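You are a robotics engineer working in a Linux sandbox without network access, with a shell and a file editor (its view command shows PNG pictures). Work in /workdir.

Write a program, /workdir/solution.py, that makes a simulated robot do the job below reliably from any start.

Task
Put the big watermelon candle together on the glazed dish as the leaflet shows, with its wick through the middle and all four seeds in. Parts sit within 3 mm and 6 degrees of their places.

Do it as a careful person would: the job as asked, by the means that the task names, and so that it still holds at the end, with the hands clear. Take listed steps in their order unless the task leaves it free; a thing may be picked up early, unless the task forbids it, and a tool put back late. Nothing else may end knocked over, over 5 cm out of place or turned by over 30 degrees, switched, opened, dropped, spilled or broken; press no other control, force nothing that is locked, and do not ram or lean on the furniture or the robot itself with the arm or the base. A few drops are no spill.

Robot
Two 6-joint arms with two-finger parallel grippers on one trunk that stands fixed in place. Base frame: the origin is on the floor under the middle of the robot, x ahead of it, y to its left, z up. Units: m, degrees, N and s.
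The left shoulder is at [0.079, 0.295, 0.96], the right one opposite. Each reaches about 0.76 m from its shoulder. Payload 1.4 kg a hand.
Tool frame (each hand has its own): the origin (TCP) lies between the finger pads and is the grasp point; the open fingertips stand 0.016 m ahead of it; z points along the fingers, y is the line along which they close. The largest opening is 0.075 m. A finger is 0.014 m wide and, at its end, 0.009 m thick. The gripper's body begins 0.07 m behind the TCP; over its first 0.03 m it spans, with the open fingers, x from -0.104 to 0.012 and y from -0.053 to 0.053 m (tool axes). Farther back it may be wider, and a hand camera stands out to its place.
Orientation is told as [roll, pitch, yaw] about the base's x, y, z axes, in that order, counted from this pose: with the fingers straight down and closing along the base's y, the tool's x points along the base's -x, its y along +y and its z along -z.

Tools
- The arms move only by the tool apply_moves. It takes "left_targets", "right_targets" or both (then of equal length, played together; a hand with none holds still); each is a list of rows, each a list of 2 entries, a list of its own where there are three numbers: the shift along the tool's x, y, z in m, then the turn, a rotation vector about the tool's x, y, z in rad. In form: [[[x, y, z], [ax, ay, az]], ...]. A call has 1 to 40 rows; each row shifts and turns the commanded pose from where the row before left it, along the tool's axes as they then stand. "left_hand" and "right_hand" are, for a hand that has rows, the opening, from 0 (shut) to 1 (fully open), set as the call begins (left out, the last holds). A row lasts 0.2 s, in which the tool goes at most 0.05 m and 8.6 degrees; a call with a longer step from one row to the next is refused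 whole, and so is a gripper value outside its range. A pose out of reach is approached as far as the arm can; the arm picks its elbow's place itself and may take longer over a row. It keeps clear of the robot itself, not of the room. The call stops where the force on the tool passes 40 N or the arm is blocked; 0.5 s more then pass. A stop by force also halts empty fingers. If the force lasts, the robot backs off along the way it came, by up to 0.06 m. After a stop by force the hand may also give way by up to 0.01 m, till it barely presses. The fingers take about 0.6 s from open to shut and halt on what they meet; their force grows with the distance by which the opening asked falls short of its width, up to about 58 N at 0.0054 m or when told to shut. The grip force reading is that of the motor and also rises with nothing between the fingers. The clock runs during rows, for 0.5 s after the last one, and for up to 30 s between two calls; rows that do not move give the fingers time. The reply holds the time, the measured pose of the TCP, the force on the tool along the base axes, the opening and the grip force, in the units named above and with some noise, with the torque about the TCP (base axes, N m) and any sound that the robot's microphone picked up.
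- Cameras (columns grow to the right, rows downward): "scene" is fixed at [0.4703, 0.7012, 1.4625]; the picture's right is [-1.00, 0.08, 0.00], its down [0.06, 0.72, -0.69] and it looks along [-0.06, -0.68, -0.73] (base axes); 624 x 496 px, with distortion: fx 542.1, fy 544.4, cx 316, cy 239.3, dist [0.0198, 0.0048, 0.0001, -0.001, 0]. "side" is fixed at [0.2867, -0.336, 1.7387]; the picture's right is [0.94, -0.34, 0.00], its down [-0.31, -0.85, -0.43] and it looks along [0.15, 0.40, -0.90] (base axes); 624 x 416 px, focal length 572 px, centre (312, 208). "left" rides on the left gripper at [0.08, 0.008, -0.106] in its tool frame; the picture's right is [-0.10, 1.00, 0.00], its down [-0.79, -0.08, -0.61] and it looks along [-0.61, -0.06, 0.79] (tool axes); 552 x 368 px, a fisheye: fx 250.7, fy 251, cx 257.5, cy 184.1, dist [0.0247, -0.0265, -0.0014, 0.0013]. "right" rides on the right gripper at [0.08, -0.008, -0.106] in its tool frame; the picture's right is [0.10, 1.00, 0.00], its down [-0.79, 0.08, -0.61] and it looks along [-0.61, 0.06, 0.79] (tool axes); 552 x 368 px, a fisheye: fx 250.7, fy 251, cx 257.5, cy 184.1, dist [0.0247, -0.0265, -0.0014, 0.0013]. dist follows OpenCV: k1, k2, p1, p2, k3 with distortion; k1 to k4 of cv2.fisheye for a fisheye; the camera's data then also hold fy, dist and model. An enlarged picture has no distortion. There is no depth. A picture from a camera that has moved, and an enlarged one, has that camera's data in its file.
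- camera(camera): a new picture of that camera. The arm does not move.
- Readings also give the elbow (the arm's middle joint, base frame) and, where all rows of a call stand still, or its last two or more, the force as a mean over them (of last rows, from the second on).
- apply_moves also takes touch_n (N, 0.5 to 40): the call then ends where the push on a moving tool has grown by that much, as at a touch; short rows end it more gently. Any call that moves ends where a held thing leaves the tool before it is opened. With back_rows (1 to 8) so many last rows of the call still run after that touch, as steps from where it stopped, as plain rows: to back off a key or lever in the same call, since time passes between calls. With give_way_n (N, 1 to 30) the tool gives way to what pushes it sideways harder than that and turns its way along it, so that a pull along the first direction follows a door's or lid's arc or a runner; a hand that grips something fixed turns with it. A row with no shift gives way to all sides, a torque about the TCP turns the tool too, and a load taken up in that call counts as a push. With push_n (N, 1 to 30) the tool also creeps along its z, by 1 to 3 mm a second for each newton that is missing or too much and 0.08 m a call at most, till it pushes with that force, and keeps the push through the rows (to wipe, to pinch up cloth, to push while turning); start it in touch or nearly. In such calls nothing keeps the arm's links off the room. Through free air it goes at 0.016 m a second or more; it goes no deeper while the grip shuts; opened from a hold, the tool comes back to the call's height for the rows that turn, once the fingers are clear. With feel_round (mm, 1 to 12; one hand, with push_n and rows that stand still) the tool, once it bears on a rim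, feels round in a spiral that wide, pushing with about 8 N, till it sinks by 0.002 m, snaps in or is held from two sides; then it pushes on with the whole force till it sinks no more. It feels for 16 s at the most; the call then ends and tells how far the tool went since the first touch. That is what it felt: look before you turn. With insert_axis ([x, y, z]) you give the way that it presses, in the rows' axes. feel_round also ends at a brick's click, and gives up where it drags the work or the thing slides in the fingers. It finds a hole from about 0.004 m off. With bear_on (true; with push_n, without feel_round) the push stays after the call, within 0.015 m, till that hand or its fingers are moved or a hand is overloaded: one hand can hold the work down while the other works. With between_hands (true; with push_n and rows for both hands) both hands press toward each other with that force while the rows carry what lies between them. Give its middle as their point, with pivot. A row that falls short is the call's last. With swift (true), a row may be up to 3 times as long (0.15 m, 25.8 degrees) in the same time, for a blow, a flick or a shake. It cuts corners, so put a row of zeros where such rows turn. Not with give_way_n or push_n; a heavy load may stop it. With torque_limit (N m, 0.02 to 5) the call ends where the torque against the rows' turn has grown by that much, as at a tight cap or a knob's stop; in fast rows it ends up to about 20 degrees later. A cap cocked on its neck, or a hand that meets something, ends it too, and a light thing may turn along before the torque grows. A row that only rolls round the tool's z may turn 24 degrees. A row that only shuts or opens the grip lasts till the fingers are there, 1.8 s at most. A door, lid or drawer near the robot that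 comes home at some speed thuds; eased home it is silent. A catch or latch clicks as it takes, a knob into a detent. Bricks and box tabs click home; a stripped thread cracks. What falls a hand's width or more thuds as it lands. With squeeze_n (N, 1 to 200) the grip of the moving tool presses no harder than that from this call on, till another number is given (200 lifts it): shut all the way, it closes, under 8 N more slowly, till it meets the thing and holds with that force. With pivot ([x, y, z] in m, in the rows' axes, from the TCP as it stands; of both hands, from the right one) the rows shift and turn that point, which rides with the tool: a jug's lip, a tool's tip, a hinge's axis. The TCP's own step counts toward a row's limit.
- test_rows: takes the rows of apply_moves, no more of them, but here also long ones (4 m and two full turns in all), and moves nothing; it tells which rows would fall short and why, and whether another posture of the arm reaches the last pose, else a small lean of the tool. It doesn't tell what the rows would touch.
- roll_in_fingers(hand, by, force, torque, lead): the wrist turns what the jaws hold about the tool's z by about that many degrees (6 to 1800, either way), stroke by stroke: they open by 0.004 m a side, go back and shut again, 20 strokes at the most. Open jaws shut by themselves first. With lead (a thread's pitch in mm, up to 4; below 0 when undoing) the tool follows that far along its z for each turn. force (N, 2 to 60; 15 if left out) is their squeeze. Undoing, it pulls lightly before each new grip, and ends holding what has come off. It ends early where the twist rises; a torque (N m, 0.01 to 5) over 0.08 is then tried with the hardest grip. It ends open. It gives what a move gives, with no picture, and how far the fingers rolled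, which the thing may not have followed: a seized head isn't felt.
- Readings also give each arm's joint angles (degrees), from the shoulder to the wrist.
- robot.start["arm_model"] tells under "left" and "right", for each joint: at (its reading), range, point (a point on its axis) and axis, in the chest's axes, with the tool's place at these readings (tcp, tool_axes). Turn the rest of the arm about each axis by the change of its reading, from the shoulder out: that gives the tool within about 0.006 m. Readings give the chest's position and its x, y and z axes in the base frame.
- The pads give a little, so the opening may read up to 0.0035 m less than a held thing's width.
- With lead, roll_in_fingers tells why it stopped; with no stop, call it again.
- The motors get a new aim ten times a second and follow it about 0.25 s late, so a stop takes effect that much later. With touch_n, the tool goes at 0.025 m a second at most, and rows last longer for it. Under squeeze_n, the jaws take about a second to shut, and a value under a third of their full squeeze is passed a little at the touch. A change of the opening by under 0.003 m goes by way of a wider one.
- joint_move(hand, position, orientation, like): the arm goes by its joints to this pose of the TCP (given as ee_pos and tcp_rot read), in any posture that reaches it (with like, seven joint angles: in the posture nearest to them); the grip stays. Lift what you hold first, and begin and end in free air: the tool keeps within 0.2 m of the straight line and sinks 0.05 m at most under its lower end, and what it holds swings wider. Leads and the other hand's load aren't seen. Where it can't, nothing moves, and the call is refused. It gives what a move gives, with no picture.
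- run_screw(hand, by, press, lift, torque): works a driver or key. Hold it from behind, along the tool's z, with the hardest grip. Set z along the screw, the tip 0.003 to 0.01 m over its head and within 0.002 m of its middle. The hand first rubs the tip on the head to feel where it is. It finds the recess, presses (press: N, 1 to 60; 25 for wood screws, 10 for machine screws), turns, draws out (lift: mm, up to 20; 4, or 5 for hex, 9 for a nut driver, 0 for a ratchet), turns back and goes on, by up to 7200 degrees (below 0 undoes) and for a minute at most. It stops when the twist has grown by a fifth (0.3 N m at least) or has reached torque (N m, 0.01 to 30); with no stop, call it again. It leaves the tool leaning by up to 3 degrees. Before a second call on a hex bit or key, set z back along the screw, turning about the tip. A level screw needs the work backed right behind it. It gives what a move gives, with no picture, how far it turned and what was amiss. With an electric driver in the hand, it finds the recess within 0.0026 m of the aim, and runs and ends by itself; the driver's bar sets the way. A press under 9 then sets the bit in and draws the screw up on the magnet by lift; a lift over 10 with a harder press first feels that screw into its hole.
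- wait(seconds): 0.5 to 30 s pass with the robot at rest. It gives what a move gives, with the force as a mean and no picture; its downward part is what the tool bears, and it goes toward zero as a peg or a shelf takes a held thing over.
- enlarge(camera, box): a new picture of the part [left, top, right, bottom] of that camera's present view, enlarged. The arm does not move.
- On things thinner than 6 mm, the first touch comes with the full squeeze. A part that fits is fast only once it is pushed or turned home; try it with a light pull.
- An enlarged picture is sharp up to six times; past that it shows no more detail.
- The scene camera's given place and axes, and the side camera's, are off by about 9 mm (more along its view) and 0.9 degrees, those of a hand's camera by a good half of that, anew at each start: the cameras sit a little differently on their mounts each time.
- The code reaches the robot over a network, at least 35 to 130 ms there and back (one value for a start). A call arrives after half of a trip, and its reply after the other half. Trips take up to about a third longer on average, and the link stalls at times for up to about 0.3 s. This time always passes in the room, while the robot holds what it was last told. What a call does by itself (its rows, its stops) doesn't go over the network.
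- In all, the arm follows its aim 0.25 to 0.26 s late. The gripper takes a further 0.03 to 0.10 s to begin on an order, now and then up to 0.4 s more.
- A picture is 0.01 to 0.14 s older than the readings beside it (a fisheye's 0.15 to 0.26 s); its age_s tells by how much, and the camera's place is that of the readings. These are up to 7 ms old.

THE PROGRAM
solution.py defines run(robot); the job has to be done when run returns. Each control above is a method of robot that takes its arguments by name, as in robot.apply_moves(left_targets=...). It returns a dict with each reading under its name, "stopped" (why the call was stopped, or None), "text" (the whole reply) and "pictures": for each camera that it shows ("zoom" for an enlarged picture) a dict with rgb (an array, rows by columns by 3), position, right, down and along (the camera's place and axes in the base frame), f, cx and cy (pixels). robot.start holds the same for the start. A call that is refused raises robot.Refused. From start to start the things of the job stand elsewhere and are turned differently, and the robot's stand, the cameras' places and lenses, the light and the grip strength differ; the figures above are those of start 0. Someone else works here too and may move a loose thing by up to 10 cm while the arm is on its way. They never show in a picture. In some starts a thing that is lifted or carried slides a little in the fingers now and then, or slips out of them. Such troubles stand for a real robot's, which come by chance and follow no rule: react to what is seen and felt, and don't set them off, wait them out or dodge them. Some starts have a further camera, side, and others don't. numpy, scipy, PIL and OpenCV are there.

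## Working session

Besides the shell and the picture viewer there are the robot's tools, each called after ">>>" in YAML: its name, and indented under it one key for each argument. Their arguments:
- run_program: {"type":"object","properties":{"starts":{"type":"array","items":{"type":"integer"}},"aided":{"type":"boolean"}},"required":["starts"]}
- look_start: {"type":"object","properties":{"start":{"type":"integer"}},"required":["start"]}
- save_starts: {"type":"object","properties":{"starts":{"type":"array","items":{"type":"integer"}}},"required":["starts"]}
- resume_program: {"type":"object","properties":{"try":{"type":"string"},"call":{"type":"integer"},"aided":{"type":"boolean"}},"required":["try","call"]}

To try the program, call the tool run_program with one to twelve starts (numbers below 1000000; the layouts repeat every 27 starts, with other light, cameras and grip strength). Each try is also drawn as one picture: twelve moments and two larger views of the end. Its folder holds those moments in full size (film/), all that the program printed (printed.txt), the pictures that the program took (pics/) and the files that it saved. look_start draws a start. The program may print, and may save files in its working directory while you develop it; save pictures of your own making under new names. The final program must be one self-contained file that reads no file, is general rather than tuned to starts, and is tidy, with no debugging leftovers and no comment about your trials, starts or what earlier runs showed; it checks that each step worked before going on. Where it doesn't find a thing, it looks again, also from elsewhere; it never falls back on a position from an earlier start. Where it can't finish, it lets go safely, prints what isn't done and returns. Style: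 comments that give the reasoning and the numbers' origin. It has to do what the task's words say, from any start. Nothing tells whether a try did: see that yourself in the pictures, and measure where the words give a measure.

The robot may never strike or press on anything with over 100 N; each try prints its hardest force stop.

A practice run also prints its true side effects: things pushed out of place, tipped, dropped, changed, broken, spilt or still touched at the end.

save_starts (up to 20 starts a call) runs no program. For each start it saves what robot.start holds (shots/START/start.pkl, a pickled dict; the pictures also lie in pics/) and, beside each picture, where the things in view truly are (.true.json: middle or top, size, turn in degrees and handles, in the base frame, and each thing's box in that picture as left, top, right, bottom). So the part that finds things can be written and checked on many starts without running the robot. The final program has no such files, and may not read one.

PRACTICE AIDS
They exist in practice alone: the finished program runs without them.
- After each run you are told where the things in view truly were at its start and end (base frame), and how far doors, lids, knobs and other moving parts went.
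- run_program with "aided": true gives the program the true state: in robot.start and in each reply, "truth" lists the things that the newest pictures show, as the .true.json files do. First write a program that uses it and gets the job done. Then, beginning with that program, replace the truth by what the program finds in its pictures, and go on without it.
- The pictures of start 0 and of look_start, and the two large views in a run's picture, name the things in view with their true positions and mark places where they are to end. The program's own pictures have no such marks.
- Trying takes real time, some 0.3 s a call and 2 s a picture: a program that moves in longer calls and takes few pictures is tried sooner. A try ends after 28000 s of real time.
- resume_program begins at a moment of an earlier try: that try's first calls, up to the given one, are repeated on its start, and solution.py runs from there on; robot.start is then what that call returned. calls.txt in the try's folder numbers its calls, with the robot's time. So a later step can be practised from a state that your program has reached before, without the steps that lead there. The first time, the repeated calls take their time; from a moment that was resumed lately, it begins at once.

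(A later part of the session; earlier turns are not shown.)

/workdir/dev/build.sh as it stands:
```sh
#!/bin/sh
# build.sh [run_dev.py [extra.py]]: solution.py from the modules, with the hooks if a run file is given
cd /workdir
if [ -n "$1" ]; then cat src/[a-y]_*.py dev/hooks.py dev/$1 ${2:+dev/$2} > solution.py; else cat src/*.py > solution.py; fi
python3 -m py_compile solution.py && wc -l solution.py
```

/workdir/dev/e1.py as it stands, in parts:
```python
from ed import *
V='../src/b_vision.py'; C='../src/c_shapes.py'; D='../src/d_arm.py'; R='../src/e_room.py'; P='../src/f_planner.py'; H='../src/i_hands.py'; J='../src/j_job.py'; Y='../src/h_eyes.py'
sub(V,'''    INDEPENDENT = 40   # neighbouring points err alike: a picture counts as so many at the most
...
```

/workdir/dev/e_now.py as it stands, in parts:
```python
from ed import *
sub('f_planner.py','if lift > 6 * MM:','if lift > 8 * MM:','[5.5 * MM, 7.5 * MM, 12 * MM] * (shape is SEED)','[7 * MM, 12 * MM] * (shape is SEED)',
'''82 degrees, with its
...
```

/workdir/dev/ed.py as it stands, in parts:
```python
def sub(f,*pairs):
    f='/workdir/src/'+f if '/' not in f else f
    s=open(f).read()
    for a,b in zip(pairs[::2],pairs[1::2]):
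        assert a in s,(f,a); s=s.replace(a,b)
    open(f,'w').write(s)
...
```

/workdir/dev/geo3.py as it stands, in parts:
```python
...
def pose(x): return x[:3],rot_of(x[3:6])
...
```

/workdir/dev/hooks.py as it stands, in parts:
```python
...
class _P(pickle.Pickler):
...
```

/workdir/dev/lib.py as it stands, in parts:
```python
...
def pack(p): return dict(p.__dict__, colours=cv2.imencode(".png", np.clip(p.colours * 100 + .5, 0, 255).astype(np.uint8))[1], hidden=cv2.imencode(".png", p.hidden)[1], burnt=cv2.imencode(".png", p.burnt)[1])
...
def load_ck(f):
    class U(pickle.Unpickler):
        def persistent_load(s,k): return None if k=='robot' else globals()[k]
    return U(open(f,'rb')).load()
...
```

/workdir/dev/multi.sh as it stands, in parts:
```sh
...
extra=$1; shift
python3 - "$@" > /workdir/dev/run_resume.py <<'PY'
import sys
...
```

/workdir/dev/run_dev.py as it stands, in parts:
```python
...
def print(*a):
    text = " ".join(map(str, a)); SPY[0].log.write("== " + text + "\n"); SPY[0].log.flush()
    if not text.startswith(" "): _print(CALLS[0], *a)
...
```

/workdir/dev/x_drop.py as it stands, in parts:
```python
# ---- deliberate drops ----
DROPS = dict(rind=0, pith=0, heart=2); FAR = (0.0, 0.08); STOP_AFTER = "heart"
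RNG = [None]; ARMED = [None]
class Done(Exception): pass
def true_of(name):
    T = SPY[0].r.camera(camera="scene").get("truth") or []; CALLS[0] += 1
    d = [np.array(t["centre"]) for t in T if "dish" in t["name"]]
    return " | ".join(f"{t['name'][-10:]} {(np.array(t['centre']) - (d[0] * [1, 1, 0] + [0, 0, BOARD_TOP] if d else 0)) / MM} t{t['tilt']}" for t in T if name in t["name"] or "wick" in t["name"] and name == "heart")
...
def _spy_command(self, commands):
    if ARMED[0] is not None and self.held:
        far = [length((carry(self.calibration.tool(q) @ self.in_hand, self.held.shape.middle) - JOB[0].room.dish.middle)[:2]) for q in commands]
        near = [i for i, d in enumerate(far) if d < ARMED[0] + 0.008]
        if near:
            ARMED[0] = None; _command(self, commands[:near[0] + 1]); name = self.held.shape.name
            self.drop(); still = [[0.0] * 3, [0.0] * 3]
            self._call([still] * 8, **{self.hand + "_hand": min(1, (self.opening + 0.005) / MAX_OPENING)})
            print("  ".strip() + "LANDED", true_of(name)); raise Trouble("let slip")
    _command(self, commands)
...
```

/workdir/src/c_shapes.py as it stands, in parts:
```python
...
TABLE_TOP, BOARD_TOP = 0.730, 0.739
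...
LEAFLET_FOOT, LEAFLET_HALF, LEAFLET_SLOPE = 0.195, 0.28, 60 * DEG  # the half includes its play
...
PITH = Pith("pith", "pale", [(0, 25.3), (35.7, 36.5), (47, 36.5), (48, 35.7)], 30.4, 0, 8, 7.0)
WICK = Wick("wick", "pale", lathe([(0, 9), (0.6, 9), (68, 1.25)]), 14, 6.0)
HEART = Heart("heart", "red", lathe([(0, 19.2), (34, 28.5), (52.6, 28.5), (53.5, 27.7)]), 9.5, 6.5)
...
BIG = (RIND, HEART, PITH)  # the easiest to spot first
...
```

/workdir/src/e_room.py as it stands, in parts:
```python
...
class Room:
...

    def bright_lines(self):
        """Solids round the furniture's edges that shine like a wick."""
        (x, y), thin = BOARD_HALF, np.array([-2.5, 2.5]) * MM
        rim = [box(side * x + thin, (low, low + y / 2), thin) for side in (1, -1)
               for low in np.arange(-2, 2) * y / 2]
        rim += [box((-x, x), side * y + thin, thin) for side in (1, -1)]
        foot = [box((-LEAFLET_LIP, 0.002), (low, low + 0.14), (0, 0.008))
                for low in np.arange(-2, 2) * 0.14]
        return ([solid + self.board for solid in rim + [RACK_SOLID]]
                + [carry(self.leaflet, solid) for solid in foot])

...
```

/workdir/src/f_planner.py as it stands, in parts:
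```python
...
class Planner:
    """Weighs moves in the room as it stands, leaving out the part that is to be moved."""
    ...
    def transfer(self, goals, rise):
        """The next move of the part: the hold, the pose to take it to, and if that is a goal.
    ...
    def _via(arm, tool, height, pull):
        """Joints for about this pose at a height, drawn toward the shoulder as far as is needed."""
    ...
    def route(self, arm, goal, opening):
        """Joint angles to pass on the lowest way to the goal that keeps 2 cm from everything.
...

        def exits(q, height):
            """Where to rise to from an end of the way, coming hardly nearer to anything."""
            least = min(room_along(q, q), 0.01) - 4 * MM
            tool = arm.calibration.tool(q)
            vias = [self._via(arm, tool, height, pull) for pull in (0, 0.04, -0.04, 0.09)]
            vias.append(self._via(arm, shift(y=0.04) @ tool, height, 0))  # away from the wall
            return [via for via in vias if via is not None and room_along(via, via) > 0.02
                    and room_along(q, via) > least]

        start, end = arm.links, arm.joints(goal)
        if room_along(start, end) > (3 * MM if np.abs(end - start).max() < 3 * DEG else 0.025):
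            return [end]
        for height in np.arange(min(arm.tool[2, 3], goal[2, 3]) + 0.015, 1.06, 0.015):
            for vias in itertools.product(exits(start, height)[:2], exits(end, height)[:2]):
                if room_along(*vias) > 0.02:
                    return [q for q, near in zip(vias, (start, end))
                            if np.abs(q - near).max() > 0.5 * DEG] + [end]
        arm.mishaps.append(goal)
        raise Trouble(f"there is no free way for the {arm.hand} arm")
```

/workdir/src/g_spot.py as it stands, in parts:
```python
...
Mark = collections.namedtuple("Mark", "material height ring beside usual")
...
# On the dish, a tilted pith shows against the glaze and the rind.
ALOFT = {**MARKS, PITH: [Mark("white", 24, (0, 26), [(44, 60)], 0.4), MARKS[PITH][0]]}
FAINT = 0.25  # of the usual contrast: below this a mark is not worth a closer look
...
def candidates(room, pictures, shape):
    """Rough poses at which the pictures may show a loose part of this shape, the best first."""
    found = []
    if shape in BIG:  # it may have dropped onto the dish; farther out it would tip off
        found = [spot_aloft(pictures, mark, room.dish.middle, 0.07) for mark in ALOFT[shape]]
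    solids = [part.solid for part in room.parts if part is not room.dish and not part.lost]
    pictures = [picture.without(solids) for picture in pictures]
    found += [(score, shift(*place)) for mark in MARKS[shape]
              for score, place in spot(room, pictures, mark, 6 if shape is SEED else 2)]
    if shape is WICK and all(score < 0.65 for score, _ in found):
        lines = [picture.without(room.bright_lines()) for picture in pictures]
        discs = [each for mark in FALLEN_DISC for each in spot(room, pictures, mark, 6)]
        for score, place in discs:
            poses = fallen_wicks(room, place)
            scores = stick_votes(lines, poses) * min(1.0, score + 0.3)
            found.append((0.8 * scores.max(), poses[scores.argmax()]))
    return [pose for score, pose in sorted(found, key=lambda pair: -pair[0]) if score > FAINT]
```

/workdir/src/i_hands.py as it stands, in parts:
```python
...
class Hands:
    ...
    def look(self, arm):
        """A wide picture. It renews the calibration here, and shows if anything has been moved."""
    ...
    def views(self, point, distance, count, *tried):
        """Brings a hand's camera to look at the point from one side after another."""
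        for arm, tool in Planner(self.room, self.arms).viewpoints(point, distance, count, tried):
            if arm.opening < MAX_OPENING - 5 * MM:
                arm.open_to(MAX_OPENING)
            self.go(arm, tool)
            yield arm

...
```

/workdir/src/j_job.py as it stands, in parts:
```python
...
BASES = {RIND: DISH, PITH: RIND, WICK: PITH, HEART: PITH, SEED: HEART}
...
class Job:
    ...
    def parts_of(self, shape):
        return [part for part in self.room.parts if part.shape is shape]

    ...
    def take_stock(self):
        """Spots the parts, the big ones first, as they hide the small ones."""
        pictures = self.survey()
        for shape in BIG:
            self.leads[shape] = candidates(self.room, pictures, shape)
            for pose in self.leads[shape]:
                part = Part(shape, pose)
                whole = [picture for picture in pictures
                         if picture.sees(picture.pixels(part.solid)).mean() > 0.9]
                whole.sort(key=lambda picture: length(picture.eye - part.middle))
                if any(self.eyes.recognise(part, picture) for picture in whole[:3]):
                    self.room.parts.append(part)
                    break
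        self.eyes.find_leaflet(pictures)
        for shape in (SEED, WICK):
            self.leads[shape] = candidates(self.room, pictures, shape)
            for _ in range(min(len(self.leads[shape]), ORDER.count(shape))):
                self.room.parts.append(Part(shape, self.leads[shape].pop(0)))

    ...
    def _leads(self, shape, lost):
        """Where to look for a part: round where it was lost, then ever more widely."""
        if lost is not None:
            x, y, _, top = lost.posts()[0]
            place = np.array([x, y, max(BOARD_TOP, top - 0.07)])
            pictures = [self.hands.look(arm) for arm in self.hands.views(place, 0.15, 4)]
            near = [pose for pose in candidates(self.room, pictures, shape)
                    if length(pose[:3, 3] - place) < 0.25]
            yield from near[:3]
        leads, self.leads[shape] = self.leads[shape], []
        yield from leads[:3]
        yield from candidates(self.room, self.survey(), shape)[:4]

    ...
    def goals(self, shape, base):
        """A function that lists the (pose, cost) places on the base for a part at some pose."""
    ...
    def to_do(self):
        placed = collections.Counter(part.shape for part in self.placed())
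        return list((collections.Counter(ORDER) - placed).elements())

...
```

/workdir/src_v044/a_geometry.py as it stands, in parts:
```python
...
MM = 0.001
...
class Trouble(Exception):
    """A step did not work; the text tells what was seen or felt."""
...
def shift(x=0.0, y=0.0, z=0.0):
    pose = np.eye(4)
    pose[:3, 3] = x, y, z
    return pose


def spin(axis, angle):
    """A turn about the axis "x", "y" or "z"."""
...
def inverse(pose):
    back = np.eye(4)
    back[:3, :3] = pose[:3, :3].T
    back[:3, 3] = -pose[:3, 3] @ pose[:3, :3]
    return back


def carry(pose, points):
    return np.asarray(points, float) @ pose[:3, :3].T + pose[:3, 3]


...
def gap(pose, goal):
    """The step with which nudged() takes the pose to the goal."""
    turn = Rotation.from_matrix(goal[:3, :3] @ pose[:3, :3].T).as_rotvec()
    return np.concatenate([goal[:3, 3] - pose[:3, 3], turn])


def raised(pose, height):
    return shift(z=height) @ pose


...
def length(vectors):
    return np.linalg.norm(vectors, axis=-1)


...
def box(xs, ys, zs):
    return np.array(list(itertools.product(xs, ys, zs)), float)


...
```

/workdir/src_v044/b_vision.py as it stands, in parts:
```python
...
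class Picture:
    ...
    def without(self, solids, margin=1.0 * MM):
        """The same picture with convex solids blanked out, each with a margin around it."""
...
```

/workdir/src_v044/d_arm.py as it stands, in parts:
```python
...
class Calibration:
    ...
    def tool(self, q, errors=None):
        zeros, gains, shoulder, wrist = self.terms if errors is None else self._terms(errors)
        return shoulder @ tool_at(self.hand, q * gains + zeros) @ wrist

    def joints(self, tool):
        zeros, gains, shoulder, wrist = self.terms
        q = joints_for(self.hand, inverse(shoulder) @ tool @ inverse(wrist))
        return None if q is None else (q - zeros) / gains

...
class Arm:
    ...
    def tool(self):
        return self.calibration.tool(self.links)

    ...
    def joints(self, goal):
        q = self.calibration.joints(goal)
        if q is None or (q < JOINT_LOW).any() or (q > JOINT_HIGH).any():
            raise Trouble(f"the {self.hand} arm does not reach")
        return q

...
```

View /tmp/m.png

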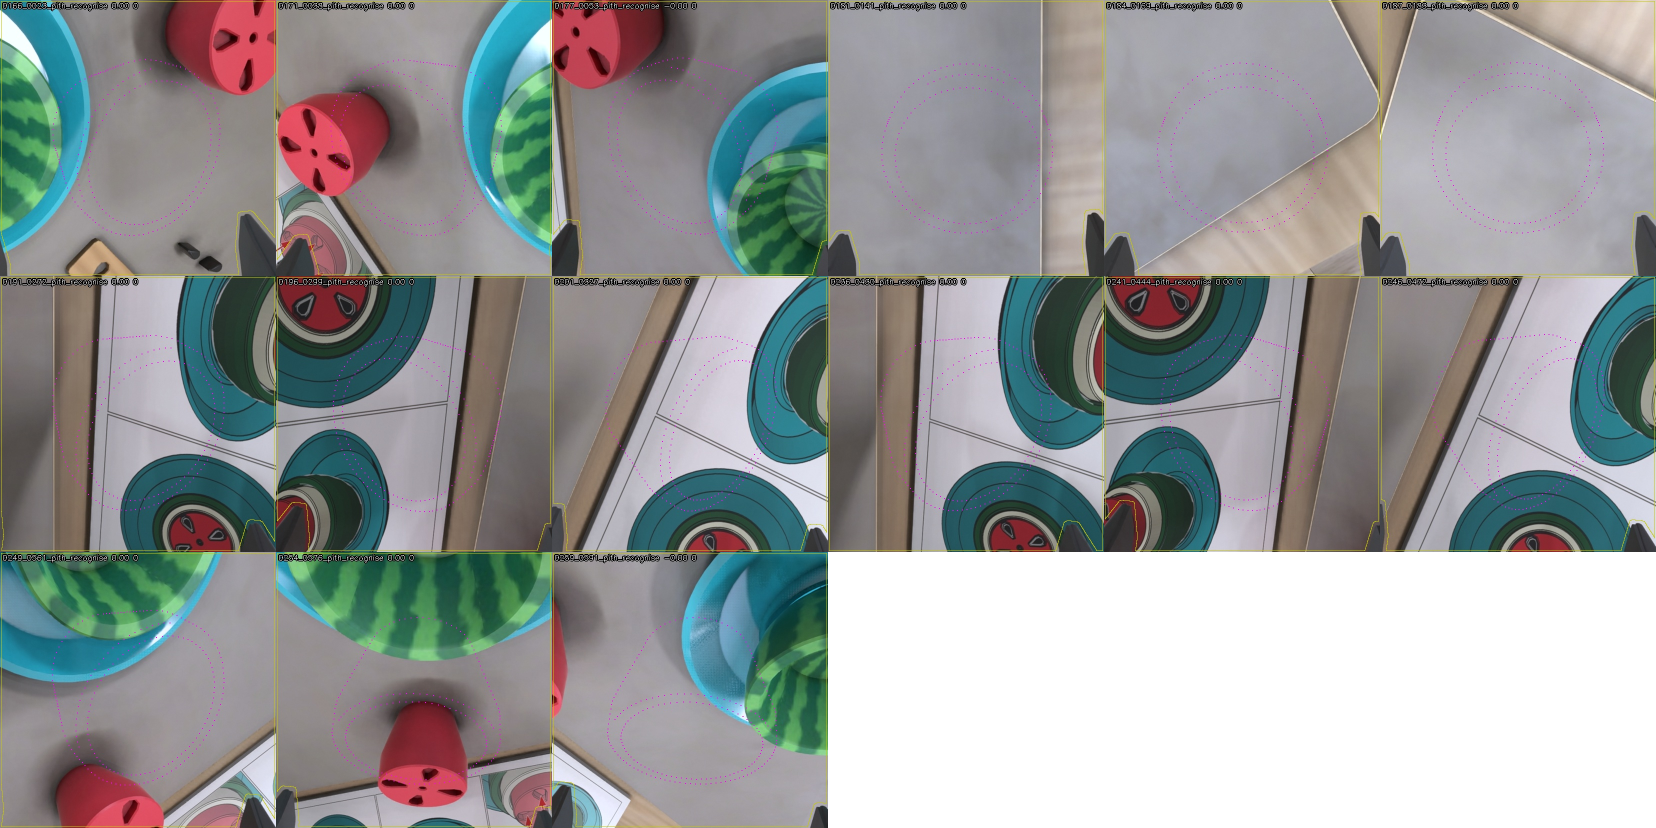

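```bash
cd /workdir; cat > /tmp/e2.py <<'EOF'
import sys; sys.path.insert(0,'/workdir/dev')
from ed import *
G,H,J,P,I,R,C='g_spot.py','h_eyes.py','j_job.py','f_planner.py','i_hands.py','e_room.py','c_shapes.py'
sub(J,'''            pictures = [self.hands.look(arm) for arm in self.hands.views(place, 0.15, 4)]
''','''            pictures = [self.hands.look(arm) for arm in self.hands.views(place, 0.15, 4)]
            lost.pose = shift(x, y, BOARD_TOP)  # if it has perched, that will be the first lead
''','''                    self.room.parts.append(part)
                    break
        self.eyes.find_leaflet''','''                    self.room.parts.append(part)
                    self.leads[shape] = []
                    break
        self.eyes.find_leaflet''')
sub(G,'Mark("white", 24, (0, 26), [(44, 60)], 0.4)','Mark("white", 24, (0, 26), [(44, 60)], 0.55)',
'''    pictures = [picture.without(solids) for picture in pictures]
''','''    if shape is PITH:  # the paper between the drawings is as pale
        solids += room.leaflet_face()
    pictures = [picture.without(solids) for picture in pictures]
''')
sub(R,'''    def bright_lines(self):''','''    def leaflet_face(self):
        """In pieces small enough to have straight edges in a fisheye's picture."""
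        face = self.leaflet @ spin("y", -LEAFLET_SLOPE)
        return [carry(face, box((up, up + 0.1), (low, low + LEAFLET_HALF / 4), (0,)))
                for up in (0, 0.1, 0.2) for low in np.arange(-4, 4) * LEAFLET_HALF / 4]

    def bright_lines(self):''')
sub(P,'''        def exits(q, height):
''','''        def exits(q, other, height):
''','''            vias.append(self._via(arm, shift(y=0.04) @ tool, height, 0))  # away from the wall
''','''            vias.append(self._via(arm, shift(y=0.04) @ tool, height, 0))  # away from the wall
            if arm.held and arm.held.shape in BIG:  # along the table rather than toward its edge
                onward = gap(tool, arm.calibration.tool(other))[:2]
                onward *= min(1.0, 0.09 / (length(onward) + 1 * MM))
                vias.insert(1, self._via(arm, shift(*onward) @ tool, height, 0))
''','''            for vias in itertools.product(exits(start, height)[:2], exits(end, height)[:2]):
''','''            for vias in itertools.product(exits(start, end, height)[:2],
                                          exits(end, start, height)[:2]):
''')
sub('/workdir/dev/x_drop.py','DROPS = dict(rind=0, pith=0, heart=2); FAR = (0.0, 0.08)','DROPS = dict(rind=0, pith=1, heart=1); FAR = (0.0, 0.095)',
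'''print("  ".strip() + "LANDED", true_of(name)); raise Trouble("let slip")''','''where = true_of(name); print("LANDED", where)
            if " -6" in where and "68.]" in where or FLOOR[0]: raise Done("floor")
            raise Trouble("let slip")''',
'''    d = [np.array''','''    FLOOR[0] = any(t["centre"][2] < 0.5 for t in T if name in t["name"] and "wax" in t["name"])
    d = [np.array''','RNG = [None];','FLOOR = [False]; RNG = [None];')
sub('/workdir/dev/x_drop.py','''if " -6" in where and "68.]" in where or FLOOR[0]''','if FLOOR[0]')
EOF
python3 /tmp/e2.py; cat >> dev/x_drop.py <<'EOF'
_candidates = candidates
def candidates(room, pictures, shape):
    out = _candidates(room, pictures, shape)
    if any(p.lost for p in room.parts):
        print("  leads", shape.name, [np.round((p[:3, 3] - room.dish.pose[:3, 3]) / MM).tolist() for p in out])
        with open(f"cand_{CALLS[0]:04d}.pkl", "wb") as f: _P(f).dump((room, [pack(p) for p in pictures], shape, TRUTH.get("now")))
    return out
EOF
cat > dev/plan6.py <<'EOF'
from lib import *
import time
for run,ck,shape in [('044_start612',117,PITH),('044_start622',None,PITH),('044_start613',None,PITH),('044_start618',265,HEART),('044_start615',239,HEART)]:
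    fs=sorted(glob.glob(f'../runs/{run}/ck_*'))
    for f in fs:
        job=load_ck(f)[0]
        if job.leads and job.to_do()[0] is shape: break
    part=job.parts_of(shape)[0]; base=job.parts_of(BASES[shape])[0]
    way=[base]+(job.parts_of(WICK) if shape is HEART else []); rise=max(p.top for p in way)-base.pose[2,3]-shape.seat+.01
    hold,end,final=Planner(job.room,job.arms,part).transfer(job.goals(shape,base),rise); arm=hold.arm
    arm.q=arm.links=arm.joints(raised(part.pose@hold.grip,.02)); arm.held=part; arm.in_hand=inverse(hold.grip)
    t=time.time(); qs=[arm.q]+Planner(job.room,job.arms,part).route(arm,raised(end,rise)@hold.grip,hold.width); pts=[]
    for a,b in zip(qs,qs[1:]): pts+=[np.round(((arm.calibration.tool(a+s*(b-a))@arm.in_hand)[:3,3]-job.room.dish.pose[:3,3])/MM).astype(int).tolist() for s in (0,.5)]
    print(run,shape.name,pts,'%.1fs'%(time.time()-t))
EOF
cd dev; python3 plan6.py
```

```text
044_start612 pith [[-5, 301, 20], [-5, 301, 27], [-5, 301, 35], [15, 199, 50], [-2, 90, 64], [3, 44, 65]] 0.1s
044_start622 pith [[4, 148, 19], [4, 147, 27], [4, 148, 34], [5, 119, 49], [3, 89, 64], [5, 45, 64]] 0.1s
044_start613 pith [[-34, 143, 20], [-33, 143, 27], [-34, 143, 35], [-25, 116, 49], [-21, 87, 64], [-7, 45, 64]] 0.1s
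044_start618 heart [[152, -211, 20], [152, -211, 27], [152, -211, 35], [110, -137, 67], [52, -73, 100], [29, -35, 101]] 0.1s
044_start615 heart [[-16, -428, 11], [-16, -428, 18], [-16, -428, 26], [-7, -301, 55], [-3, -90, 100], [3, -43, 103]] 0.3s
```

```bash
cd /workdir; sh dev/build.sh run_dev.py x_drop.py; python3 -m py_compile solution.py
```

```text
3028 solution.py
```

>>> run_program:
  starts: [612,613,614,615,616,617,618,619,620,621,622,623]
  aided: true

```text
start 612: the program ran to its end; ended at 815 s after 327 calls; force stops 0; side effects: none; picture: runs/047_start612/film.png
truly, at the start (base frame, m): wax rind shell middle [0.516, 0.173, 0.761], turned -5.0 degrees; wax pith shell middle [0.379, 0.331, 0.763], turned 23.0 degrees; short wick middle [0.553, 0.272, 0.773], turned -13.0 degrees; wax melon heart middle [0.549, 0.053, 0.766], turned 158.0 degrees; wax seed middle [0.364, 0.175, 0.747], turned -87.0 degrees; wax seed middle [0.302, -0.093, 0.747], turned 153.0 degrees; wax seed middle [0.442, -0.213, 0.747], turned -40.0 degrees; wax seed middle [0.486, -0.286, 0.747], turned 119.0 degrees; glazed candle dish middle [0.385, 0.03, 0.749], turned -90.0 degrees; melon board middle [0.435, 0.03, 0.737], turned -90.0 degrees
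truly, at the end (base frame, m): wax rind shell middle [0.386, 0.03, 0.771], turned -5.0 degrees; wax pith shell middle [0.386, 0.031, 0.78], turned -39.0 degrees; short wick middle [0.385, 0.031, 0.796], turned -81.0 degrees; wax melon heart middle [0.385, 0.031, 0.789], turned 0.0 degrees; wax seed middle [0.364, 0.175, 0.747], turned -87.0 degrees; wax seed middle [0.302, -0.093, 0.747], turned 153.0 degrees; wax seed middle [0.442, -0.213, 0.747], turned -40.0 degrees; wax seed middle [0.486, -0.286, 0.747], turned 119.0 degrees; glazed candle dish middle [0.385, 0.03, 0.749], turned -90.0 degrees; melon board middle [0.435, 0.03, 0.737], turned -90.0 degrees; melon leaflet middle [0.72, 0.041, 0.863], turned -89.0 degrees
85 the pith is no longer where it was
102 found pith [ 59.3 249.1  23.7] t0 b151
115 DROP pith from dish [24.6 95.4 59.3] in glide<_travel<go<put<_spy_put
117 LANDED pith shell [ 25. 105.  24.] t0
117 let slip
134 found pith [ 25.  104.3  23.7] t0 b3
215 DROP heart from dish [30.3  2.4 98. ] in glide<_travel<go<put<_spy_put
217 LANDED short wick [ 3. -2. 57.] t0 | elon heart [148.  13.  27.] t180
217 let slip
245 found heart [148.1  13.2  26.4] t180 b-148
327 TRUE rind 1.0 z0 t0 | pith 1.4 z0 t0 | wick 1.0 z0 t0 | heart 1.0 z0 t0 | seed 132.3 z-70 t0 y138 | seed 130.4 z-70 t0 y-72 | seed 234.2 z-70 t0 y5 | seed 315.6 z-70 t0 y164
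327 EXC Done('ok') at call 327 _spy_advance2:3015<build:2795<run:2962<run:2883

start 613: the program ran to its end; ended at 718 s after 299 calls; force stops 0; side effects: none; picture: runs/047_start613/film.png
truly, at the start (base frame, m): wax rind shell middle [0.53, 0.265, 0.761], turned 145.0 degrees; wax pith shell middle [0.351, 0.223, 0.763], turned -58.0 degrees; short wick middle [0.534, 0.131, 0.773], turned -90.0 degrees; wax melon heart middle [0.571, -0.08, 0.766], turned 170.0 degrees; wax seed middle [0.555, 0.096, 0.747], turned -138.0 degrees; wax seed middle [0.378, -0.023, 0.747], turned -26.0 degrees; wax seed middle [0.559, -0.172, 0.747], turned -138.0 degrees; wax seed middle [0.53, -0.202, 0.747], turned 74.0 degrees; glazed candle dish middle [0.385, 0.08, 0.749], turned -90.0 degrees; melon board middle [0.435, 0.08, 0.737], turned -90.0 degrees; melon leaflet middle [0.72, 0.08, 0.863], turned -90.0 degrees
truly, at the end (base frame, m): wax rind shell middle [0.387, 0.08, 0.771], turned 141.0 degrees; wax pith shell middle [0.387, 0.079, 0.78], turned -72.0 degrees; short wick middle [0.387, 0.079, 0.796], turned -107.0 degrees; wax melon heart middle [0.387, 0.079, 0.789], turned 93.0 degrees; wax seed middle [0.555, 0.096, 0.747], turned -138.0 degrees; wax seed middle [0.378, -0.023, 0.747], turned -26.0 degrees; wax seed middle [0.559, -0.172, 0.747], turned -138.0 degrees; wax seed middle [0.53, -0.202, 0.747], turned 74.0 degrees; glazed candle dish middle [0.385, 0.08, 0.749], turned -90.0 degrees; melon board middle [0.435, 0.08, 0.737], turned -90.0 degrees; melon leaflet middle [0.72, 0.08, 0.863], turned -90.0 degrees
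92 DROP pith from dish [-14.5  97.2  58.4] in glide<_travel<go<put<_spy_put
94 LANDED pith shell [-20. 106.  24.] t0
94 let slip
111 found pith [-20.  106.6  23.6] t0 b-105
125 DROP pith from dish [-54.5 121.3  34.4] in _spy_command<_land<_spy_land<glide<_travel
125 the pith slipped out of the fingers
142 found pith [-30.6 109.2  23.6] t1 b-136
220 DROP heart from dish [ 40.9 -33.8  97.1] in glide<_travel<go<put<_spy_put
222 LANDED short wick [ 2.  0. 57.] t0 | elon heart [ 134. -165.   25.] t75
222 let slip
245 found heart [ 133.3 -162.7   25.3] t75 b94
299 TRUE rind 2.0 z0 t0 | pith 2.2 z0 t0 | wick 2.2 z0 t0 | heart 2.2 z0 t0 | seed 157.7 z-70 t0 y174 | seed 89.5 z-70 t0 y106 | seed 288.4 z-70 t0 y-96 | seed 300.0 z-70 t0 y116
299 EXC Done('ok') at call 299 _spy_advance2:3015<build:2795<run:2962<run:2883

start 614: the program ran to its end; ended at 804 s after 318 calls; force stops 0; side effects: none; picture: runs/047_start614/film.png
truly, at the start (base frame, m): wax rind shell middle [0.564, 0.225, 0.761], turned -11.0 degrees; wax pith shell middle [0.337, 0.244, 0.763], turned -59.0 degrees; short wick middle [0.54, 0.051, 0.773], turned 169.0 degrees; wax melon heart middle [0.591, -0.231, 0.766], turned -106.0 degrees; wax seed middle [0.558, 0.001, 0.747], turned 180.0 degrees; wax seed middle [0.481, -0.192, 0.747], turned 40.0 degrees; wax seed middle [0.346, -0.214, 0.747], turned 2.0 degrees; wax seed middle [0.357, -0.276, 0.747], turned 12.0 degrees; glazed candle dish middle [0.435, 0.03, 0.749], turned -90.0 degrees; melon board middle [0.485, 0.03, 0.737], turned -90.0 degrees
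truly, at the end (base frame, m): wax rind shell middle [0.435, 0.031, 0.771], turned -13.0 degrees; wax pith shell middle [0.435, 0.032, 0.78], turned -174.0 degrees; short wick middle [0.436, 0.032, 0.796], turned 151.0 degrees; wax melon heart middle [0.436, 0.031, 0.789], turned -93.0 degrees; wax seed middle [0.558, 0.001, 0.747], turned -180.0 degrees; wax seed middle [0.481, -0.192, 0.747], turned 40.0 degrees; wax seed middle [0.346, -0.214, 0.747], turned 3.0 degrees; wax seed middle [0.357, -0.276, 0.747], turned 13.0 degrees; glazed candle dish middle [0.435, 0.03, 0.749], turned -90.0 degrees; melon board middle [0.485, 0.03, 0.737], turned -90.0 degrees; melon leaflet middle [0.774, 0.027, 0.863], turned -88.0 degrees
92 DROP pith from dish [-20.9  59.8  64.1] in glide<_travel<go<put<_spy_put
94 LANDED pith shell [ 15. 101.  31.] t74
94 let slip
111 found pith [ 15.5 102.2  30.6] t74 b79
229 DROP heart from dish [ 3.5 -7.2 97.6] in glide<_travel<go<put<_spy_put
231 LANDED short wick [-1.  2. 57.] t0 | elon heart [-1.  2. 50.] t0
231 let slip
260 found heart [-2.1  2.1 47.9] t3 b-31
318 TRUE rind 1.0 z0 t0 | pith 2.0 z0 t0 | wick 2.2 z0 t0 | heart 1.4 z0 t0 | seed 111.8 z-70 t0 y-132 | seed 211.1 z-70 t0 y88 | seed 243.7 z-70 t0 y141 | seed 300.7 z-70 t0 y151
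318 EXC Done('ok') at call 318 _spy_advance2:3015<build:2795<run:2962<run:2883

start 615: the program ran to its end; ended at 769 s after 306 calls; force stops 0; side effects: none; picture: runs/047_start615/film.png
truly, at the start (base frame, m): wax rind shell middle [0.505, 0.24, 0.761], turned -90.0 degrees; wax pith shell middle [0.355, 0.366, 0.763], turned 107.0 degrees; short wick middle [0.497, 0.051, 0.773], turned -65.0 degrees; wax melon heart middle [0.368, -0.349, 0.757], turned 85.0 degrees; wax seed middle [0.562, 0.068, 0.747], turned 12.0 degrees; wax seed middle [0.328, -0.022, 0.747], turned 76.0 degrees; wax seed middle [0.452, -0.166, 0.747], turned -96.0 degrees; wax seed middle [0.405, -0.231, 0.747], turned -88.0 degrees; glazed candle dish middle [0.385, 0.08, 0.749], turned -90.0 degrees; melon board middle [0.435, 0.08, 0.737], turned -90.0 degrees; melon leaflet middle [0.72, 0.106, 0.863], turned -88.0 degrees
truly, at the end (base frame, m): wax rind shell middle [0.387, 0.079, 0.771], turned -88.0 degrees; wax pith shell middle [0.388, 0.078, 0.78], turned -106.0 degrees; short wick middle [0.387, 0.078, 0.796], turned -68.0 degrees; wax melon heart middle [0.387, 0.078, 0.789], turned 10.0 degrees; wax seed middle [0.562, 0.068, 0.747], turned 12.0 degrees; wax seed middle [0.328, -0.022, 0.747], turned 76.0 degrees; wax seed middle [0.452, -0.166, 0.747], turned -96.0 degrees; wax seed middle [0.405, -0.231, 0.747], turned -88.0 degrees; glazed candle dish middle [0.385, 0.08, 0.749], turned -90.0 degrees; melon board middle [0.435, 0.08, 0.737], turned -90.0 degrees; melon leaflet middle [0.72, 0.106, 0.863], turned -88.0 degrees
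94 DROP pith from dish [-9.3 87.6 63.8] in glide<_travel<go<put<_spy_put
96 LANDED pith shell [-13. 123.  31.] t74
96 let slip
113 found pith [-12.7 122.4  30.5] t74 b97
126 the fingers shut to 9.5 mm on the pith
234 DROP heart from dish [ -2.5 -84.2  95.7] in glide<_travel<go<put<_spy_put
236 LANDED short wick [ 0. -3. 57.] t0 | elon heart [  -5. -108.   27.] t69
236 let slip
254 found heart [  -4.7 -107.7   27.9] t69 b-94
306 TRUE rind 2.2 z0 t0 | pith 3.6 z0 t0 | wick 2.8 z0 t0 | heart 2.8 z0 t0 | seed 162.0 z-70 t0 y47 | seed 98.6 z-70 t0 y-159 | seed 241.1 z-70 t0 y-61 | seed 297.5 z-70 t0 y37
306 EXC Done('ok') at call 306 _spy_advance2:3015<build:2795<run:2962<run:2883

start 616: the program ran to its end; ended at 889 s after 341 calls; force stops 0; side effects: none; picture: runs/047_start616/film.png
truly, at the start (base frame, m): wax rind shell middle [0.577, 0.239, 0.761], turned 126.0 degrees; wax pith shell middle [0.39, 0.292, 0.763], turned 95.0 degrees; short wick middle [0.67, 0.081, 0.773], turned -11.0 degrees; wax melon heart middle [0.519, -0.397, 0.757], turned -137.0 degrees; wax seed middle [0.704, 0.147, 0.733], turned 91.0 degrees; wax seed middle [0.395, -0.088, 0.747], turned 117.0 degrees; wax seed middle [0.417, -0.148, 0.747], turned 145.0 degrees; wax seed middle [0.599, -0.282, 0.747], turned 71.0 degrees; glazed candle dish middle [0.485, 0.03, 0.749], turned -90.0 degrees; melon board middle [0.535, 0.03, 0.737], turned -90.0 degrees
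truly, at the end (base frame, m): wax rind shell middle [0.486, 0.029, 0.771], turned 122.0 degrees; wax pith shell middle [0.486, 0.029, 0.78], turned -162.0 degrees; short wick middle [0.486, 0.03, 0.796], turned -89.0 degrees; wax melon heart middle [0.486, 0.03, 0.789], turned 84.0 degrees; wax seed middle [0.704, 0.147, 0.733], turned 91.0 degrees; wax seed middle [0.395, -0.088, 0.747], turned 117.0 degrees; wax seed middle [0.417, -0.148, 0.747], turned 145.0 degrees; wax seed middle [0.599, -0.282, 0.747], turned 71.0 degrees; glazed candle dish middle [0.485, 0.03, 0.749], turned -90.0 degrees; melon board middle [0.535, 0.03, 0.737], turned -90.0 degrees; melon leaflet middle [0.822, 0.015, 0.863], turned -92.0 degrees
99 DROP pith from dish [-2.5 25.  63.6] in glide<_travel<go<put<_spy_put
101 LANDED pith shell [-4. 22. 77.] t6
101 let slip
126 found pith [ 0.3  4.4 60.9] t51 b-77
233 DROP heart from dish [  2.  -59.4  93.1] in glide<_travel<go<put<_spy_put
235 LANDED short wick [-1.  0. 57.] t0 | elon heart [  -4. -145.   32.] t180
235 let slip
261 found heart [  -4.  -145.3   31.9] t179 b-50
341 TRUE rind 1.4 z0 t0 | pith 1.4 z0 t0 | wick 1.0 z0 t0 | heart 1.0 z0 t0 | seed 230.3 z-84 t90 y52 | seed 130.6 z-70 t0 y-102 | seed 174.9 z-70 t0 y-74 | seed 314.9 z-70 t0 y122
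341 EXC Done('ok') at call 341 _spy_advance2:3015<build:2795<run:2962<run:2883

start 617: the program ran to its end; ended at 541 s after 218 calls; force stops 0; side effects: melon flesh is still touched; picture: runs/047_start617/film.png
truly, at the start (base frame, m): wax rind shell middle [0.395, 0.227, 0.761], turned -17.0 degrees; wax pith shell middle [0.337, 0.349, 0.763], turned -46.0 degrees; short wick middle [0.478, 0.262, 0.773], turned -109.0 degrees; wax melon heart middle [0.339, -0.25, 0.766], turned 64.0 degrees; wax seed middle [0.487, 0.034, 0.747], turned 63.0 degrees; wax seed middle [0.385, -0.115, 0.747], turned 0.0 degrees; wax seed middle [0.463, -0.16, 0.747], turned 14.0 degrees; wax seed middle [0.414, -0.317, 0.738], turned 41.0 degrees; glazed candle dish middle [0.385, 0.08, 0.749], turned -90.0 degrees; melon board middle [0.435, 0.08, 0.737], turned -90.0 degrees; melon leaflet middle [0.724, 0.063, 0.863], turned -88.0 degrees
truly, at the end (base frame, m): wax rind shell middle [0.385, 0.079, 0.771], turned -18.0 degrees; wax pith shell middle [0.385, 0.08, 0.78], turned -1.0 degrees; short wick middle [0.385, 0.077, 0.796], turned -140.0 degrees; wax melon heart middle [0.114, 0.064, 0.167], turned -159.0 degrees; wax seed middle [0.487, 0.034, 0.747], turned 63.0 degrees; wax seed middle [0.385, -0.115, 0.747], turned 0.0 degrees; wax seed middle [0.463, -0.16, 0.747], turned 14.0 degrees; wax seed middle [0.414, -0.317, 0.738], turned 41.0 degrees; glazed candle dish middle [0.385, 0.08, 0.749], turned -90.0 degrees; melon board middle [0.435, 0.08, 0.737], turned -90.0 degrees; melon leaflet middle [0.724, 0.063, 0.863], turned -88.0 degrees; carousel board middle [0.57, 0.05, 0.537], turned -90.0 degrees
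95 DROP pith from dish [-3.3 34.5 62.7] in glide<_travel<go<put<_spy_put
97 LANDED pith shell [-6. 36. 78.] t0
97 let slip
120 found pith [-5.6 36.  77.5] t0 b-148
216 DROP heart from dish [-12.8 -89.4  99. ] in glide<_travel<go<put<_spy_put
218 LANDED short wick [ 0. -3. 57.] t0 | elon heart [-271.  -16. -572.] t0
218 EXC Done('floor') at call 218 _spy_command:3001<_land:899<_spy_land:2876<glide:928<_travel:2135<go:2127

start 618: the program ran to its end; ended at 675 s after 286 calls; force stops 0; side effects: none; picture: runs/047_start618/film.png
truly, at the start (base frame, m): wax rind shell middle [0.491, 0.224, 0.761], turned 28.0 degrees; wax pith shell middle [0.313, 0.291, 0.763], turned 169.0 degrees; short wick middle [0.452, 0.129, 0.773], turned -53.0 degrees; wax melon heart middle [0.487, -0.081, 0.766], turned -24.0 degrees; wax seed middle [0.442, 0.025, 0.747], turned -28.0 degrees; wax seed middle [0.285, -0.022, 0.747], turned -130.0 degrees; wax seed middle [0.403, -0.186, 0.747], turned -60.0 degrees; wax seed middle [0.346, -0.206, 0.747], turned -34.0 degrees; glazed candle dish middle [0.335, 0.13, 0.749], turned -90.0 degrees; melon board middle [0.385, 0.13, 0.737], turned -90.0 degrees; melon leaflet middle [0.666, 0.144, 0.863], turned -91.0 degrees
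truly, at the end (base frame, m): wax rind shell middle [0.336, 0.129, 0.771], turned 30.0 degrees; wax pith shell middle [0.336, 0.129, 0.78], turned 167.0 degrees; short wick middle [0.335, 0.13, 0.796], turned -71.0 degrees; wax melon heart middle [0.335, 0.13, 0.789], turned 95.0 degrees; wax seed middle [0.442, 0.025, 0.747], turned -28.0 degrees; wax seed middle [0.285, -0.022, 0.747], turned -130.0 degrees; wax seed middle [0.403, -0.186, 0.747], turned -60.0 degrees; wax seed middle [0.346, -0.206, 0.747], turned -34.0 degrees; glazed candle dish middle [0.335, 0.13, 0.749], turned -90.0 degrees; melon board middle [0.385, 0.13, 0.737], turned -90.0 degrees; melon leaflet middle [0.666, 0.144, 0.863], turned -91.0 degrees
88 DROP pith from dish [-1.3 34.5 63.4] in glide<_travel<go<put<_spy_put
90 LANDED pith shell [-2. 35. 78.] t0
90 let slip
113 found pith [-2.  35.1 77.2] t0 b47
206 DROP heart from dish [ 51.5 -75.6  96.4] in glide<_travel<go<put<_spy_put
208 LANDED short wick [ 0. -1. 57.] t0 | elon heart [  62. -104.   25.] t75
208 let slip
228 found heart [  61.7 -103.1   25.1] t75 b-57
286 TRUE rind 1.4 z0 t0 | pith 1.4 z0 t0 | wick 0.0 z0 t0 | heart 0.0 z0 t0 | seed 131.6 z-70 t0 y12 | seed 143.1 z-70 t0 y0 | seed 309.0 z-70 t0 y-20 | seed 322.7 z-70 t0 y96
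286 EXC Done('ok') at call 286 _spy_advance2:3015<build:2795<run:2962<run:2883

start 619: the program ran to its end; ended at 732 s after 287 calls; force stops 0; side effects: none; picture: runs/047_start619/film.png
truly, at the start (base frame, m): wax rind shell middle [0.623, 0.232, 0.761], turned -173.0 degrees; wax pith shell middle [0.431, 0.315, 0.763], turned 14.0 degrees; short wick middle [0.43, -0.113, 0.773], turned 123.0 degrees; wax melon heart middle [0.677, -0.085, 0.766], turned -179.0 degrees; wax seed middle [0.382, -0.084, 0.747], turned -129.0 degrees; wax seed middle [0.485, -0.165, 0.747], turned 0.0 degrees; wax seed middle [0.462, -0.2, 0.747], turned 116.0 degrees; wax seed middle [0.564, -0.315, 0.747], turned -47.0 degrees; glazed candle dish middle [0.485, 0.03, 0.749], turned -90.0 degrees; melon board middle [0.535, 0.03, 0.737], turned -90.0 degrees
truly, at the end (base frame, m): wax rind shell middle [0.486, 0.03, 0.771], turned -173.0 degrees; wax pith shell middle [0.487, 0.03, 0.78], turned 74.0 degrees; short wick middle [0.487, 0.029, 0.796], turned 21.0 degrees; wax melon heart middle [0.487, 0.03, 0.789], turned -87.0 degrees; wax seed middle [0.382, -0.084, 0.747], turned -129.0 degrees; wax seed middle [0.485, -0.165, 0.747], turned 0.0 degrees; wax seed middle [0.462, -0.2, 0.747], turned 117.0 degrees; wax seed middle [0.564, -0.315, 0.747], turned -47.0 degrees; glazed candle dish middle [0.485, 0.03, 0.749], turned -90.0 degrees; melon board middle [0.535, 0.03, 0.737], turned -90.0 degrees; melon leaflet middle [0.827, 0.072, 0.863], turned -90.0 degrees
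98 DROP pith from dish [ 1.  10.  62.8] in glide<_travel<go<put<_spy_put
100 LANDED pith shell [ 2.  0. 41.] t0
100 let slip
127 found pith [ 1.2 -0.9 40.5] t0 b0
180 DROP heart from dish [ 64.3 -41.   98.4] in glide<_travel<go<put<_spy_put
182 LANDED short wick [ 2.  0. 57.] t0 | elon heart [ 69. -84.  25.] t75
182 let slip
204 found heart [ 68.4 -83.3  25.5] t75 b-43
287 TRUE rind 1.0 z0 t0 | pith 2.0 z0 t0 | wick 2.2 z0 t0 | heart 2.0 z0 t0 | seed 135.3 z-70 t0 y3 | seed 181.8 z-70 t0 y132 | seed 216.6 z-70 t0 y-111 | seed 339.1 z-70 t0 y-5
287 EXC Done('ok') at call 287 _spy_advance2:3015<build:2795<run:2962<run:2883

start 620: the program ran to its end; ended at 763 s after 314 calls; force stops 0; side effects: none; picture: runs/047_start620/film.png
truly, at the start (base frame, m): wax rind shell middle [0.483, 0.289, 0.761], turned -74.0 degrees; wax pith shell middle [0.373, 0.406, 0.763], turned -163.0 degrees; short wick middle [0.612, 0.096, 0.773], turned 124.0 degrees; wax melon heart middle [0.581, -0.069, 0.766], turned -114.0 degrees; wax seed middle [0.644, 0.09, 0.738], turned 86.0 degrees; wax seed middle [0.459, 0.007, 0.747], turned 94.0 degrees; wax seed middle [0.479, -0.126, 0.747], turned -84.0 degrees; wax seed middle [0.521, -0.196, 0.747], turned 102.0 degrees; glazed candle dish middle [0.435, 0.13, 0.749], turned -90.0 degrees; melon board middle [0.485, 0.13, 0.737], turned -90.0 degrees
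truly, at the end (base frame, m): wax rind shell middle [0.436, 0.129, 0.771], turned -74.0 degrees; wax pith shell middle [0.436, 0.128, 0.78], turned -177.0 degrees; short wick middle [0.436, 0.129, 0.796], turned 21.0 degrees; wax melon heart middle [0.436, 0.129, 0.789], turned -82.0 degrees; wax seed middle [0.644, 0.09, 0.738], turned 86.0 degrees; wax seed middle [0.459, 0.007, 0.747], turned 94.0 degrees; wax seed middle [0.479, -0.126, 0.747], turned -84.0 degrees; wax seed middle [0.521, -0.196, 0.747], turned 102.0 degrees; glazed candle dish middle [0.435, 0.13, 0.749], turned -90.0 degrees; melon board middle [0.485, 0.13, 0.737], turned -90.0 degrees; melon leaflet middle [0.77, 0.13, 0.863], turned -90.0 degrees
92 DROP pith from dish [-4.3 33.3 62. ] in glide<_travel<go<put<_spy_put
94 LANDED pith shell [-6. 33. 78.] t0
94 let slip
117 found pith [-6.1 32.7 76.9] t1 b179
231 DROP heart from dish [-2.1 -3.1 94.4] in glide<_travel<go<put<_spy_put
233 LANDED short wick [ 0. -1. 57.] t0 | elon heart [ 0. -1. 50.] t0
233 let slip
261 found heart [ 1.5 -0.7 48.9] t5 b-177
314 TRUE rind 1.4 z0 t0 | pith 2.2 z0 t0 | wick 1.4 z0 t0 | heart 1.4 z0 t0 | seed 196.5 z-79 t0 y123 | seed 112.3 z-70 t0 y131 | seed 246.7 z-70 t0 y-47 | seed 322.9 z-70 t0 y139
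314 EXC Done('ok') at call 314 _spy_advance2:3015<build:2795<run:2962<run:2883

start 621: the program ran to its end; ended at 841 s after 336 calls; force stops 0; side effects: none; picture: runs/047_start621/film.png
truly, at the start (base frame, m): wax rind shell middle [0.479, 0.235, 0.761], turned 13.0 degrees; wax pith shell middle [0.459, 0.373, 0.763], turned 87.0 degrees; short wick middle [0.399, 0.259, 0.773], turned -52.0 degrees; wax melon heart middle [0.67, -0.149, 0.766], turned 8.0 degrees; wax seed middle [0.611, -0.022, 0.747], turned 136.0 degrees; wax seed middle [0.544, -0.143, 0.747], turned 47.0 degrees; wax seed middle [0.529, -0.176, 0.747], turned -54.0 degrees; wax seed middle [0.553, -0.221, 0.747], turned -162.0 degrees; glazed candle dish middle [0.485, 0.08, 0.749], turned -90.0 degrees; melon board middle [0.535, 0.08, 0.737], turned -90.0 degrees
truly, at the end (base frame, m): wax rind shell middle [0.485, 0.08, 0.771], turned -94.0 degrees; wax pith shell middle [0.486, 0.08, 0.78], turned 103.0 degrees; short wick middle [0.486, 0.081, 0.796], turned -72.0 degrees; wax melon heart middle [0.486, 0.081, 0.789], turned -166.0 degrees; wax seed middle [0.611, -0.022, 0.747], turned 136.0 degrees; wax seed middle [0.544, -0.143, 0.747], turned 47.0 degrees; wax seed middle [0.529, -0.176, 0.747], turned -54.0 degrees; wax seed middle [0.553, -0.221, 0.747], turned -162.0 degrees; glazed candle dish middle [0.485, 0.08, 0.749], turned -90.0 degrees; melon board middle [0.535, 0.08, 0.737], turned -90.0 degrees; melon leaflet middle [0.825, 0.043, 0.863], turned -91.0 degrees
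95 DROP pith from dish [-1.1 32.1 62.6] in glide<_travel<go<put<_spy_put
97 LANDED pith shell [-2. 31. 78.] t0
97 let slip
122 found pith [-2.4 31.1 77.1] t0 b142
224 DROP heart from dish [ 14.3 -24.5  90.8] in glide<_travel<go<put<_spy_put
226 LANDED short wick [-2. -1. 57.] t0 | elon heart [  85. -141.   27.] t180
226 let slip
258 found heart [  85. -141.   27.] t180 b-154
336 TRUE rind 0.0 z0 t0 | pith 1.0 z0 t0 | wick 1.4 z0 t0 | heart 1.4 z0 t0 | seed 144.0 z-70 t0 y167 | seed 217.9 z-70 t0 y78 | seed 246.1 z-70 t0 y67 | seed 295.6 z-70 t0 y-41
336 EXC Done('ok') at call 336 _spy_advance2:3015<build:2795<run:2962<run:2883

start 622: the program ran to its end; ended at 809 s after 314 calls; force stops 0; side effects: none; picture: runs/047_start622/film.png
truly, at the start (base frame, m): wax rind shell middle [0.512, 0.333, 0.761], turned 52.0 degrees; wax pith shell middle [0.389, 0.228, 0.763], turned 1.0 degrees; short wick middle [0.447, -0.022, 0.773], turned 68.0 degrees; wax melon heart middle [0.533, 0.001, 0.766], turned 59.0 degrees; wax seed middle [0.47, -0.087, 0.747], turned -99.0 degrees; wax seed middle [0.512, -0.116, 0.747], turned 144.0 degrees; wax seed middle [0.346, -0.166, 0.747], turned 10.0 degrees; wax seed middle [0.307, -0.213, 0.747], turned -77.0 degrees; glazed candle dish middle [0.385, 0.08, 0.749], turned -90.0 degrees; melon board middle [0.435, 0.08, 0.737], turned -90.0 degrees; melon leaflet middle [0.707, 0.096, 0.863], turned -91.0 degrees
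truly, at the end (base frame, m): wax rind shell middle [0.384, 0.08, 0.771], turned 50.0 degrees; wax pith shell middle [0.383, 0.081, 0.78], turned -2.0 degrees; short wick middle [0.383, 0.081, 0.796], turned 46.0 degrees; wax melon heart middle [0.383, 0.081, 0.789], turned -173.0 degrees; wax seed middle [0.47, -0.087, 0.747], turned -99.0 degrees; wax seed middle [0.512, -0.116, 0.747], turned 144.0 degrees; wax seed middle [0.346, -0.166, 0.747], turned 10.0 degrees; wax seed middle [0.307, -0.213, 0.747], turned -77.0 degrees; glazed candle dish middle [0.385, 0.08, 0.749], turned -90.0 degrees; melon board middle [0.435, 0.08, 0.737], turned -90.0 degrees; melon leaflet middle [0.707, 0.096, 0.863], turned -91.0 degrees
94 DROP pith from dish [  3.5 147.8  33. ] in _spy_command<_land<_spy_land<glide<_travel
94 the pith slipped out of the fingers
111 found pith [  1.5 182.9  23.6] t0 b-93
191 DROP heart from dish [ 51.3 -25.7 105. ] in glide<_travel<go<put<_spy_put
193 LANDED short wick [ 0.  0. 57.] t0 | elon heart [138. -58.  27.] t180
193 let slip
226 found heart [137.7 -57.4  26.6] t179 b158
314 TRUE rind 1.0 z0 t0 | pith 2.2 z0 t0 | wick 2.2 z0 t0 | heart 2.2 z0 t0 | seed 170.9 z-70 t0 y-61 | seed 216.3 z-70 t0 y-178 | seed 233.2 z-70 t0 y138 | seed 286.4 z-70 t0 y51
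314 EXC Done('ok') at call 314 _spy_advance2:3015<build:2795<run:2962<run:2883

start 623: the program ran to its end; ended at 1077 s after 400 calls; force stops 0; side effects: none; picture: runs/047_start623/film.png
truly, at the start (base frame, m): wax rind shell middle [0.603, 0.164, 0.761], turned 162.0 degrees; wax pith shell middle [0.443, 0.241, 0.763], turned -171.0 degrees; short wick middle [0.512, 0.04, 0.773], turned -111.0 degrees; wax melon heart middle [0.631, -0.139, 0.766], turned 7.0 degrees; wax seed middle [0.512, 0.107, 0.747], turned -100.0 degrees; wax seed middle [0.545, -0.268, 0.747], turned -75.0 degrees; wax seed middle [0.552, -0.3, 0.747], turned -41.0 degrees; wax seed middle [0.646, -0.332, 0.747], turned -105.0 degrees
truly, at the end (base frame, m): wax rind shell middle [0.486, -0.071, 0.771], turned 161.0 degrees; wax pith shell middle [0.486, -0.07, 0.78], turned 72.0 degrees; short wick middle [0.486, -0.07, 0.796], turned -101.0 degrees; wax melon heart middle [0.486, -0.07, 0.789], turned -7.0 degrees; wax seed middle [0.512, 0.107, 0.747], turned -99.0 degrees; wax seed middle [0.545, -0.268, 0.747], turned -75.0 degrees; wax seed middle [0.552, -0.3, 0.747], turned -41.0 degrees; wax seed middle [0.646, -0.332, 0.747], turned -105.0 degrees; glazed candle dish middle [0.485, -0.07, 0.749], turned -90.0 degrees; melon board middle [0.535, -0.07, 0.737], turned -90.0 degrees; melon leaflet middle [0.807, -0.128, 0.863], turned -89.0 degrees
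95 DROP pith from dish [-4.7 18.  61.5] in glide<_travel<go<put<_spy_put
97 LANDED pith shell [-4. 18. 77.] t7
97 let slip
128 found pith [-0.3  2.3 58.5] t39 b-77
234 DROP heart from dish [ 40.3 -32.9  97.9] in glide<_travel<go<put<_spy_put
236 LANDED short wick [ 0.  1. 57.] t0 | elon heart [ 119. -102.   27.] t180
236 let slip
268 found heart [ 119.1 -102.1   26.9] t180 b-144
273 there is no way to take the heart
290 there is no way to take the heart
357 the heart is no longer where it was
373 found heart [ 25.9 123.5  26.9] t0 b108
400 TRUE rind 1.4 z0 t0 | pith 1.0 z0 t0 | wick 1.0 z0 t0 | heart 1.0 z0 t0 | seed 166.2 z-70 t0 y-137 | seed 189.9 z-70 t0 y-23 | seed 222.6 z-70 t0 y11 | seed 289.3 z-70 t0 y-53
400 EXC Done('ok') at call 400 _spy_advance2:3015<build:2795<run:2962<run:2883
```

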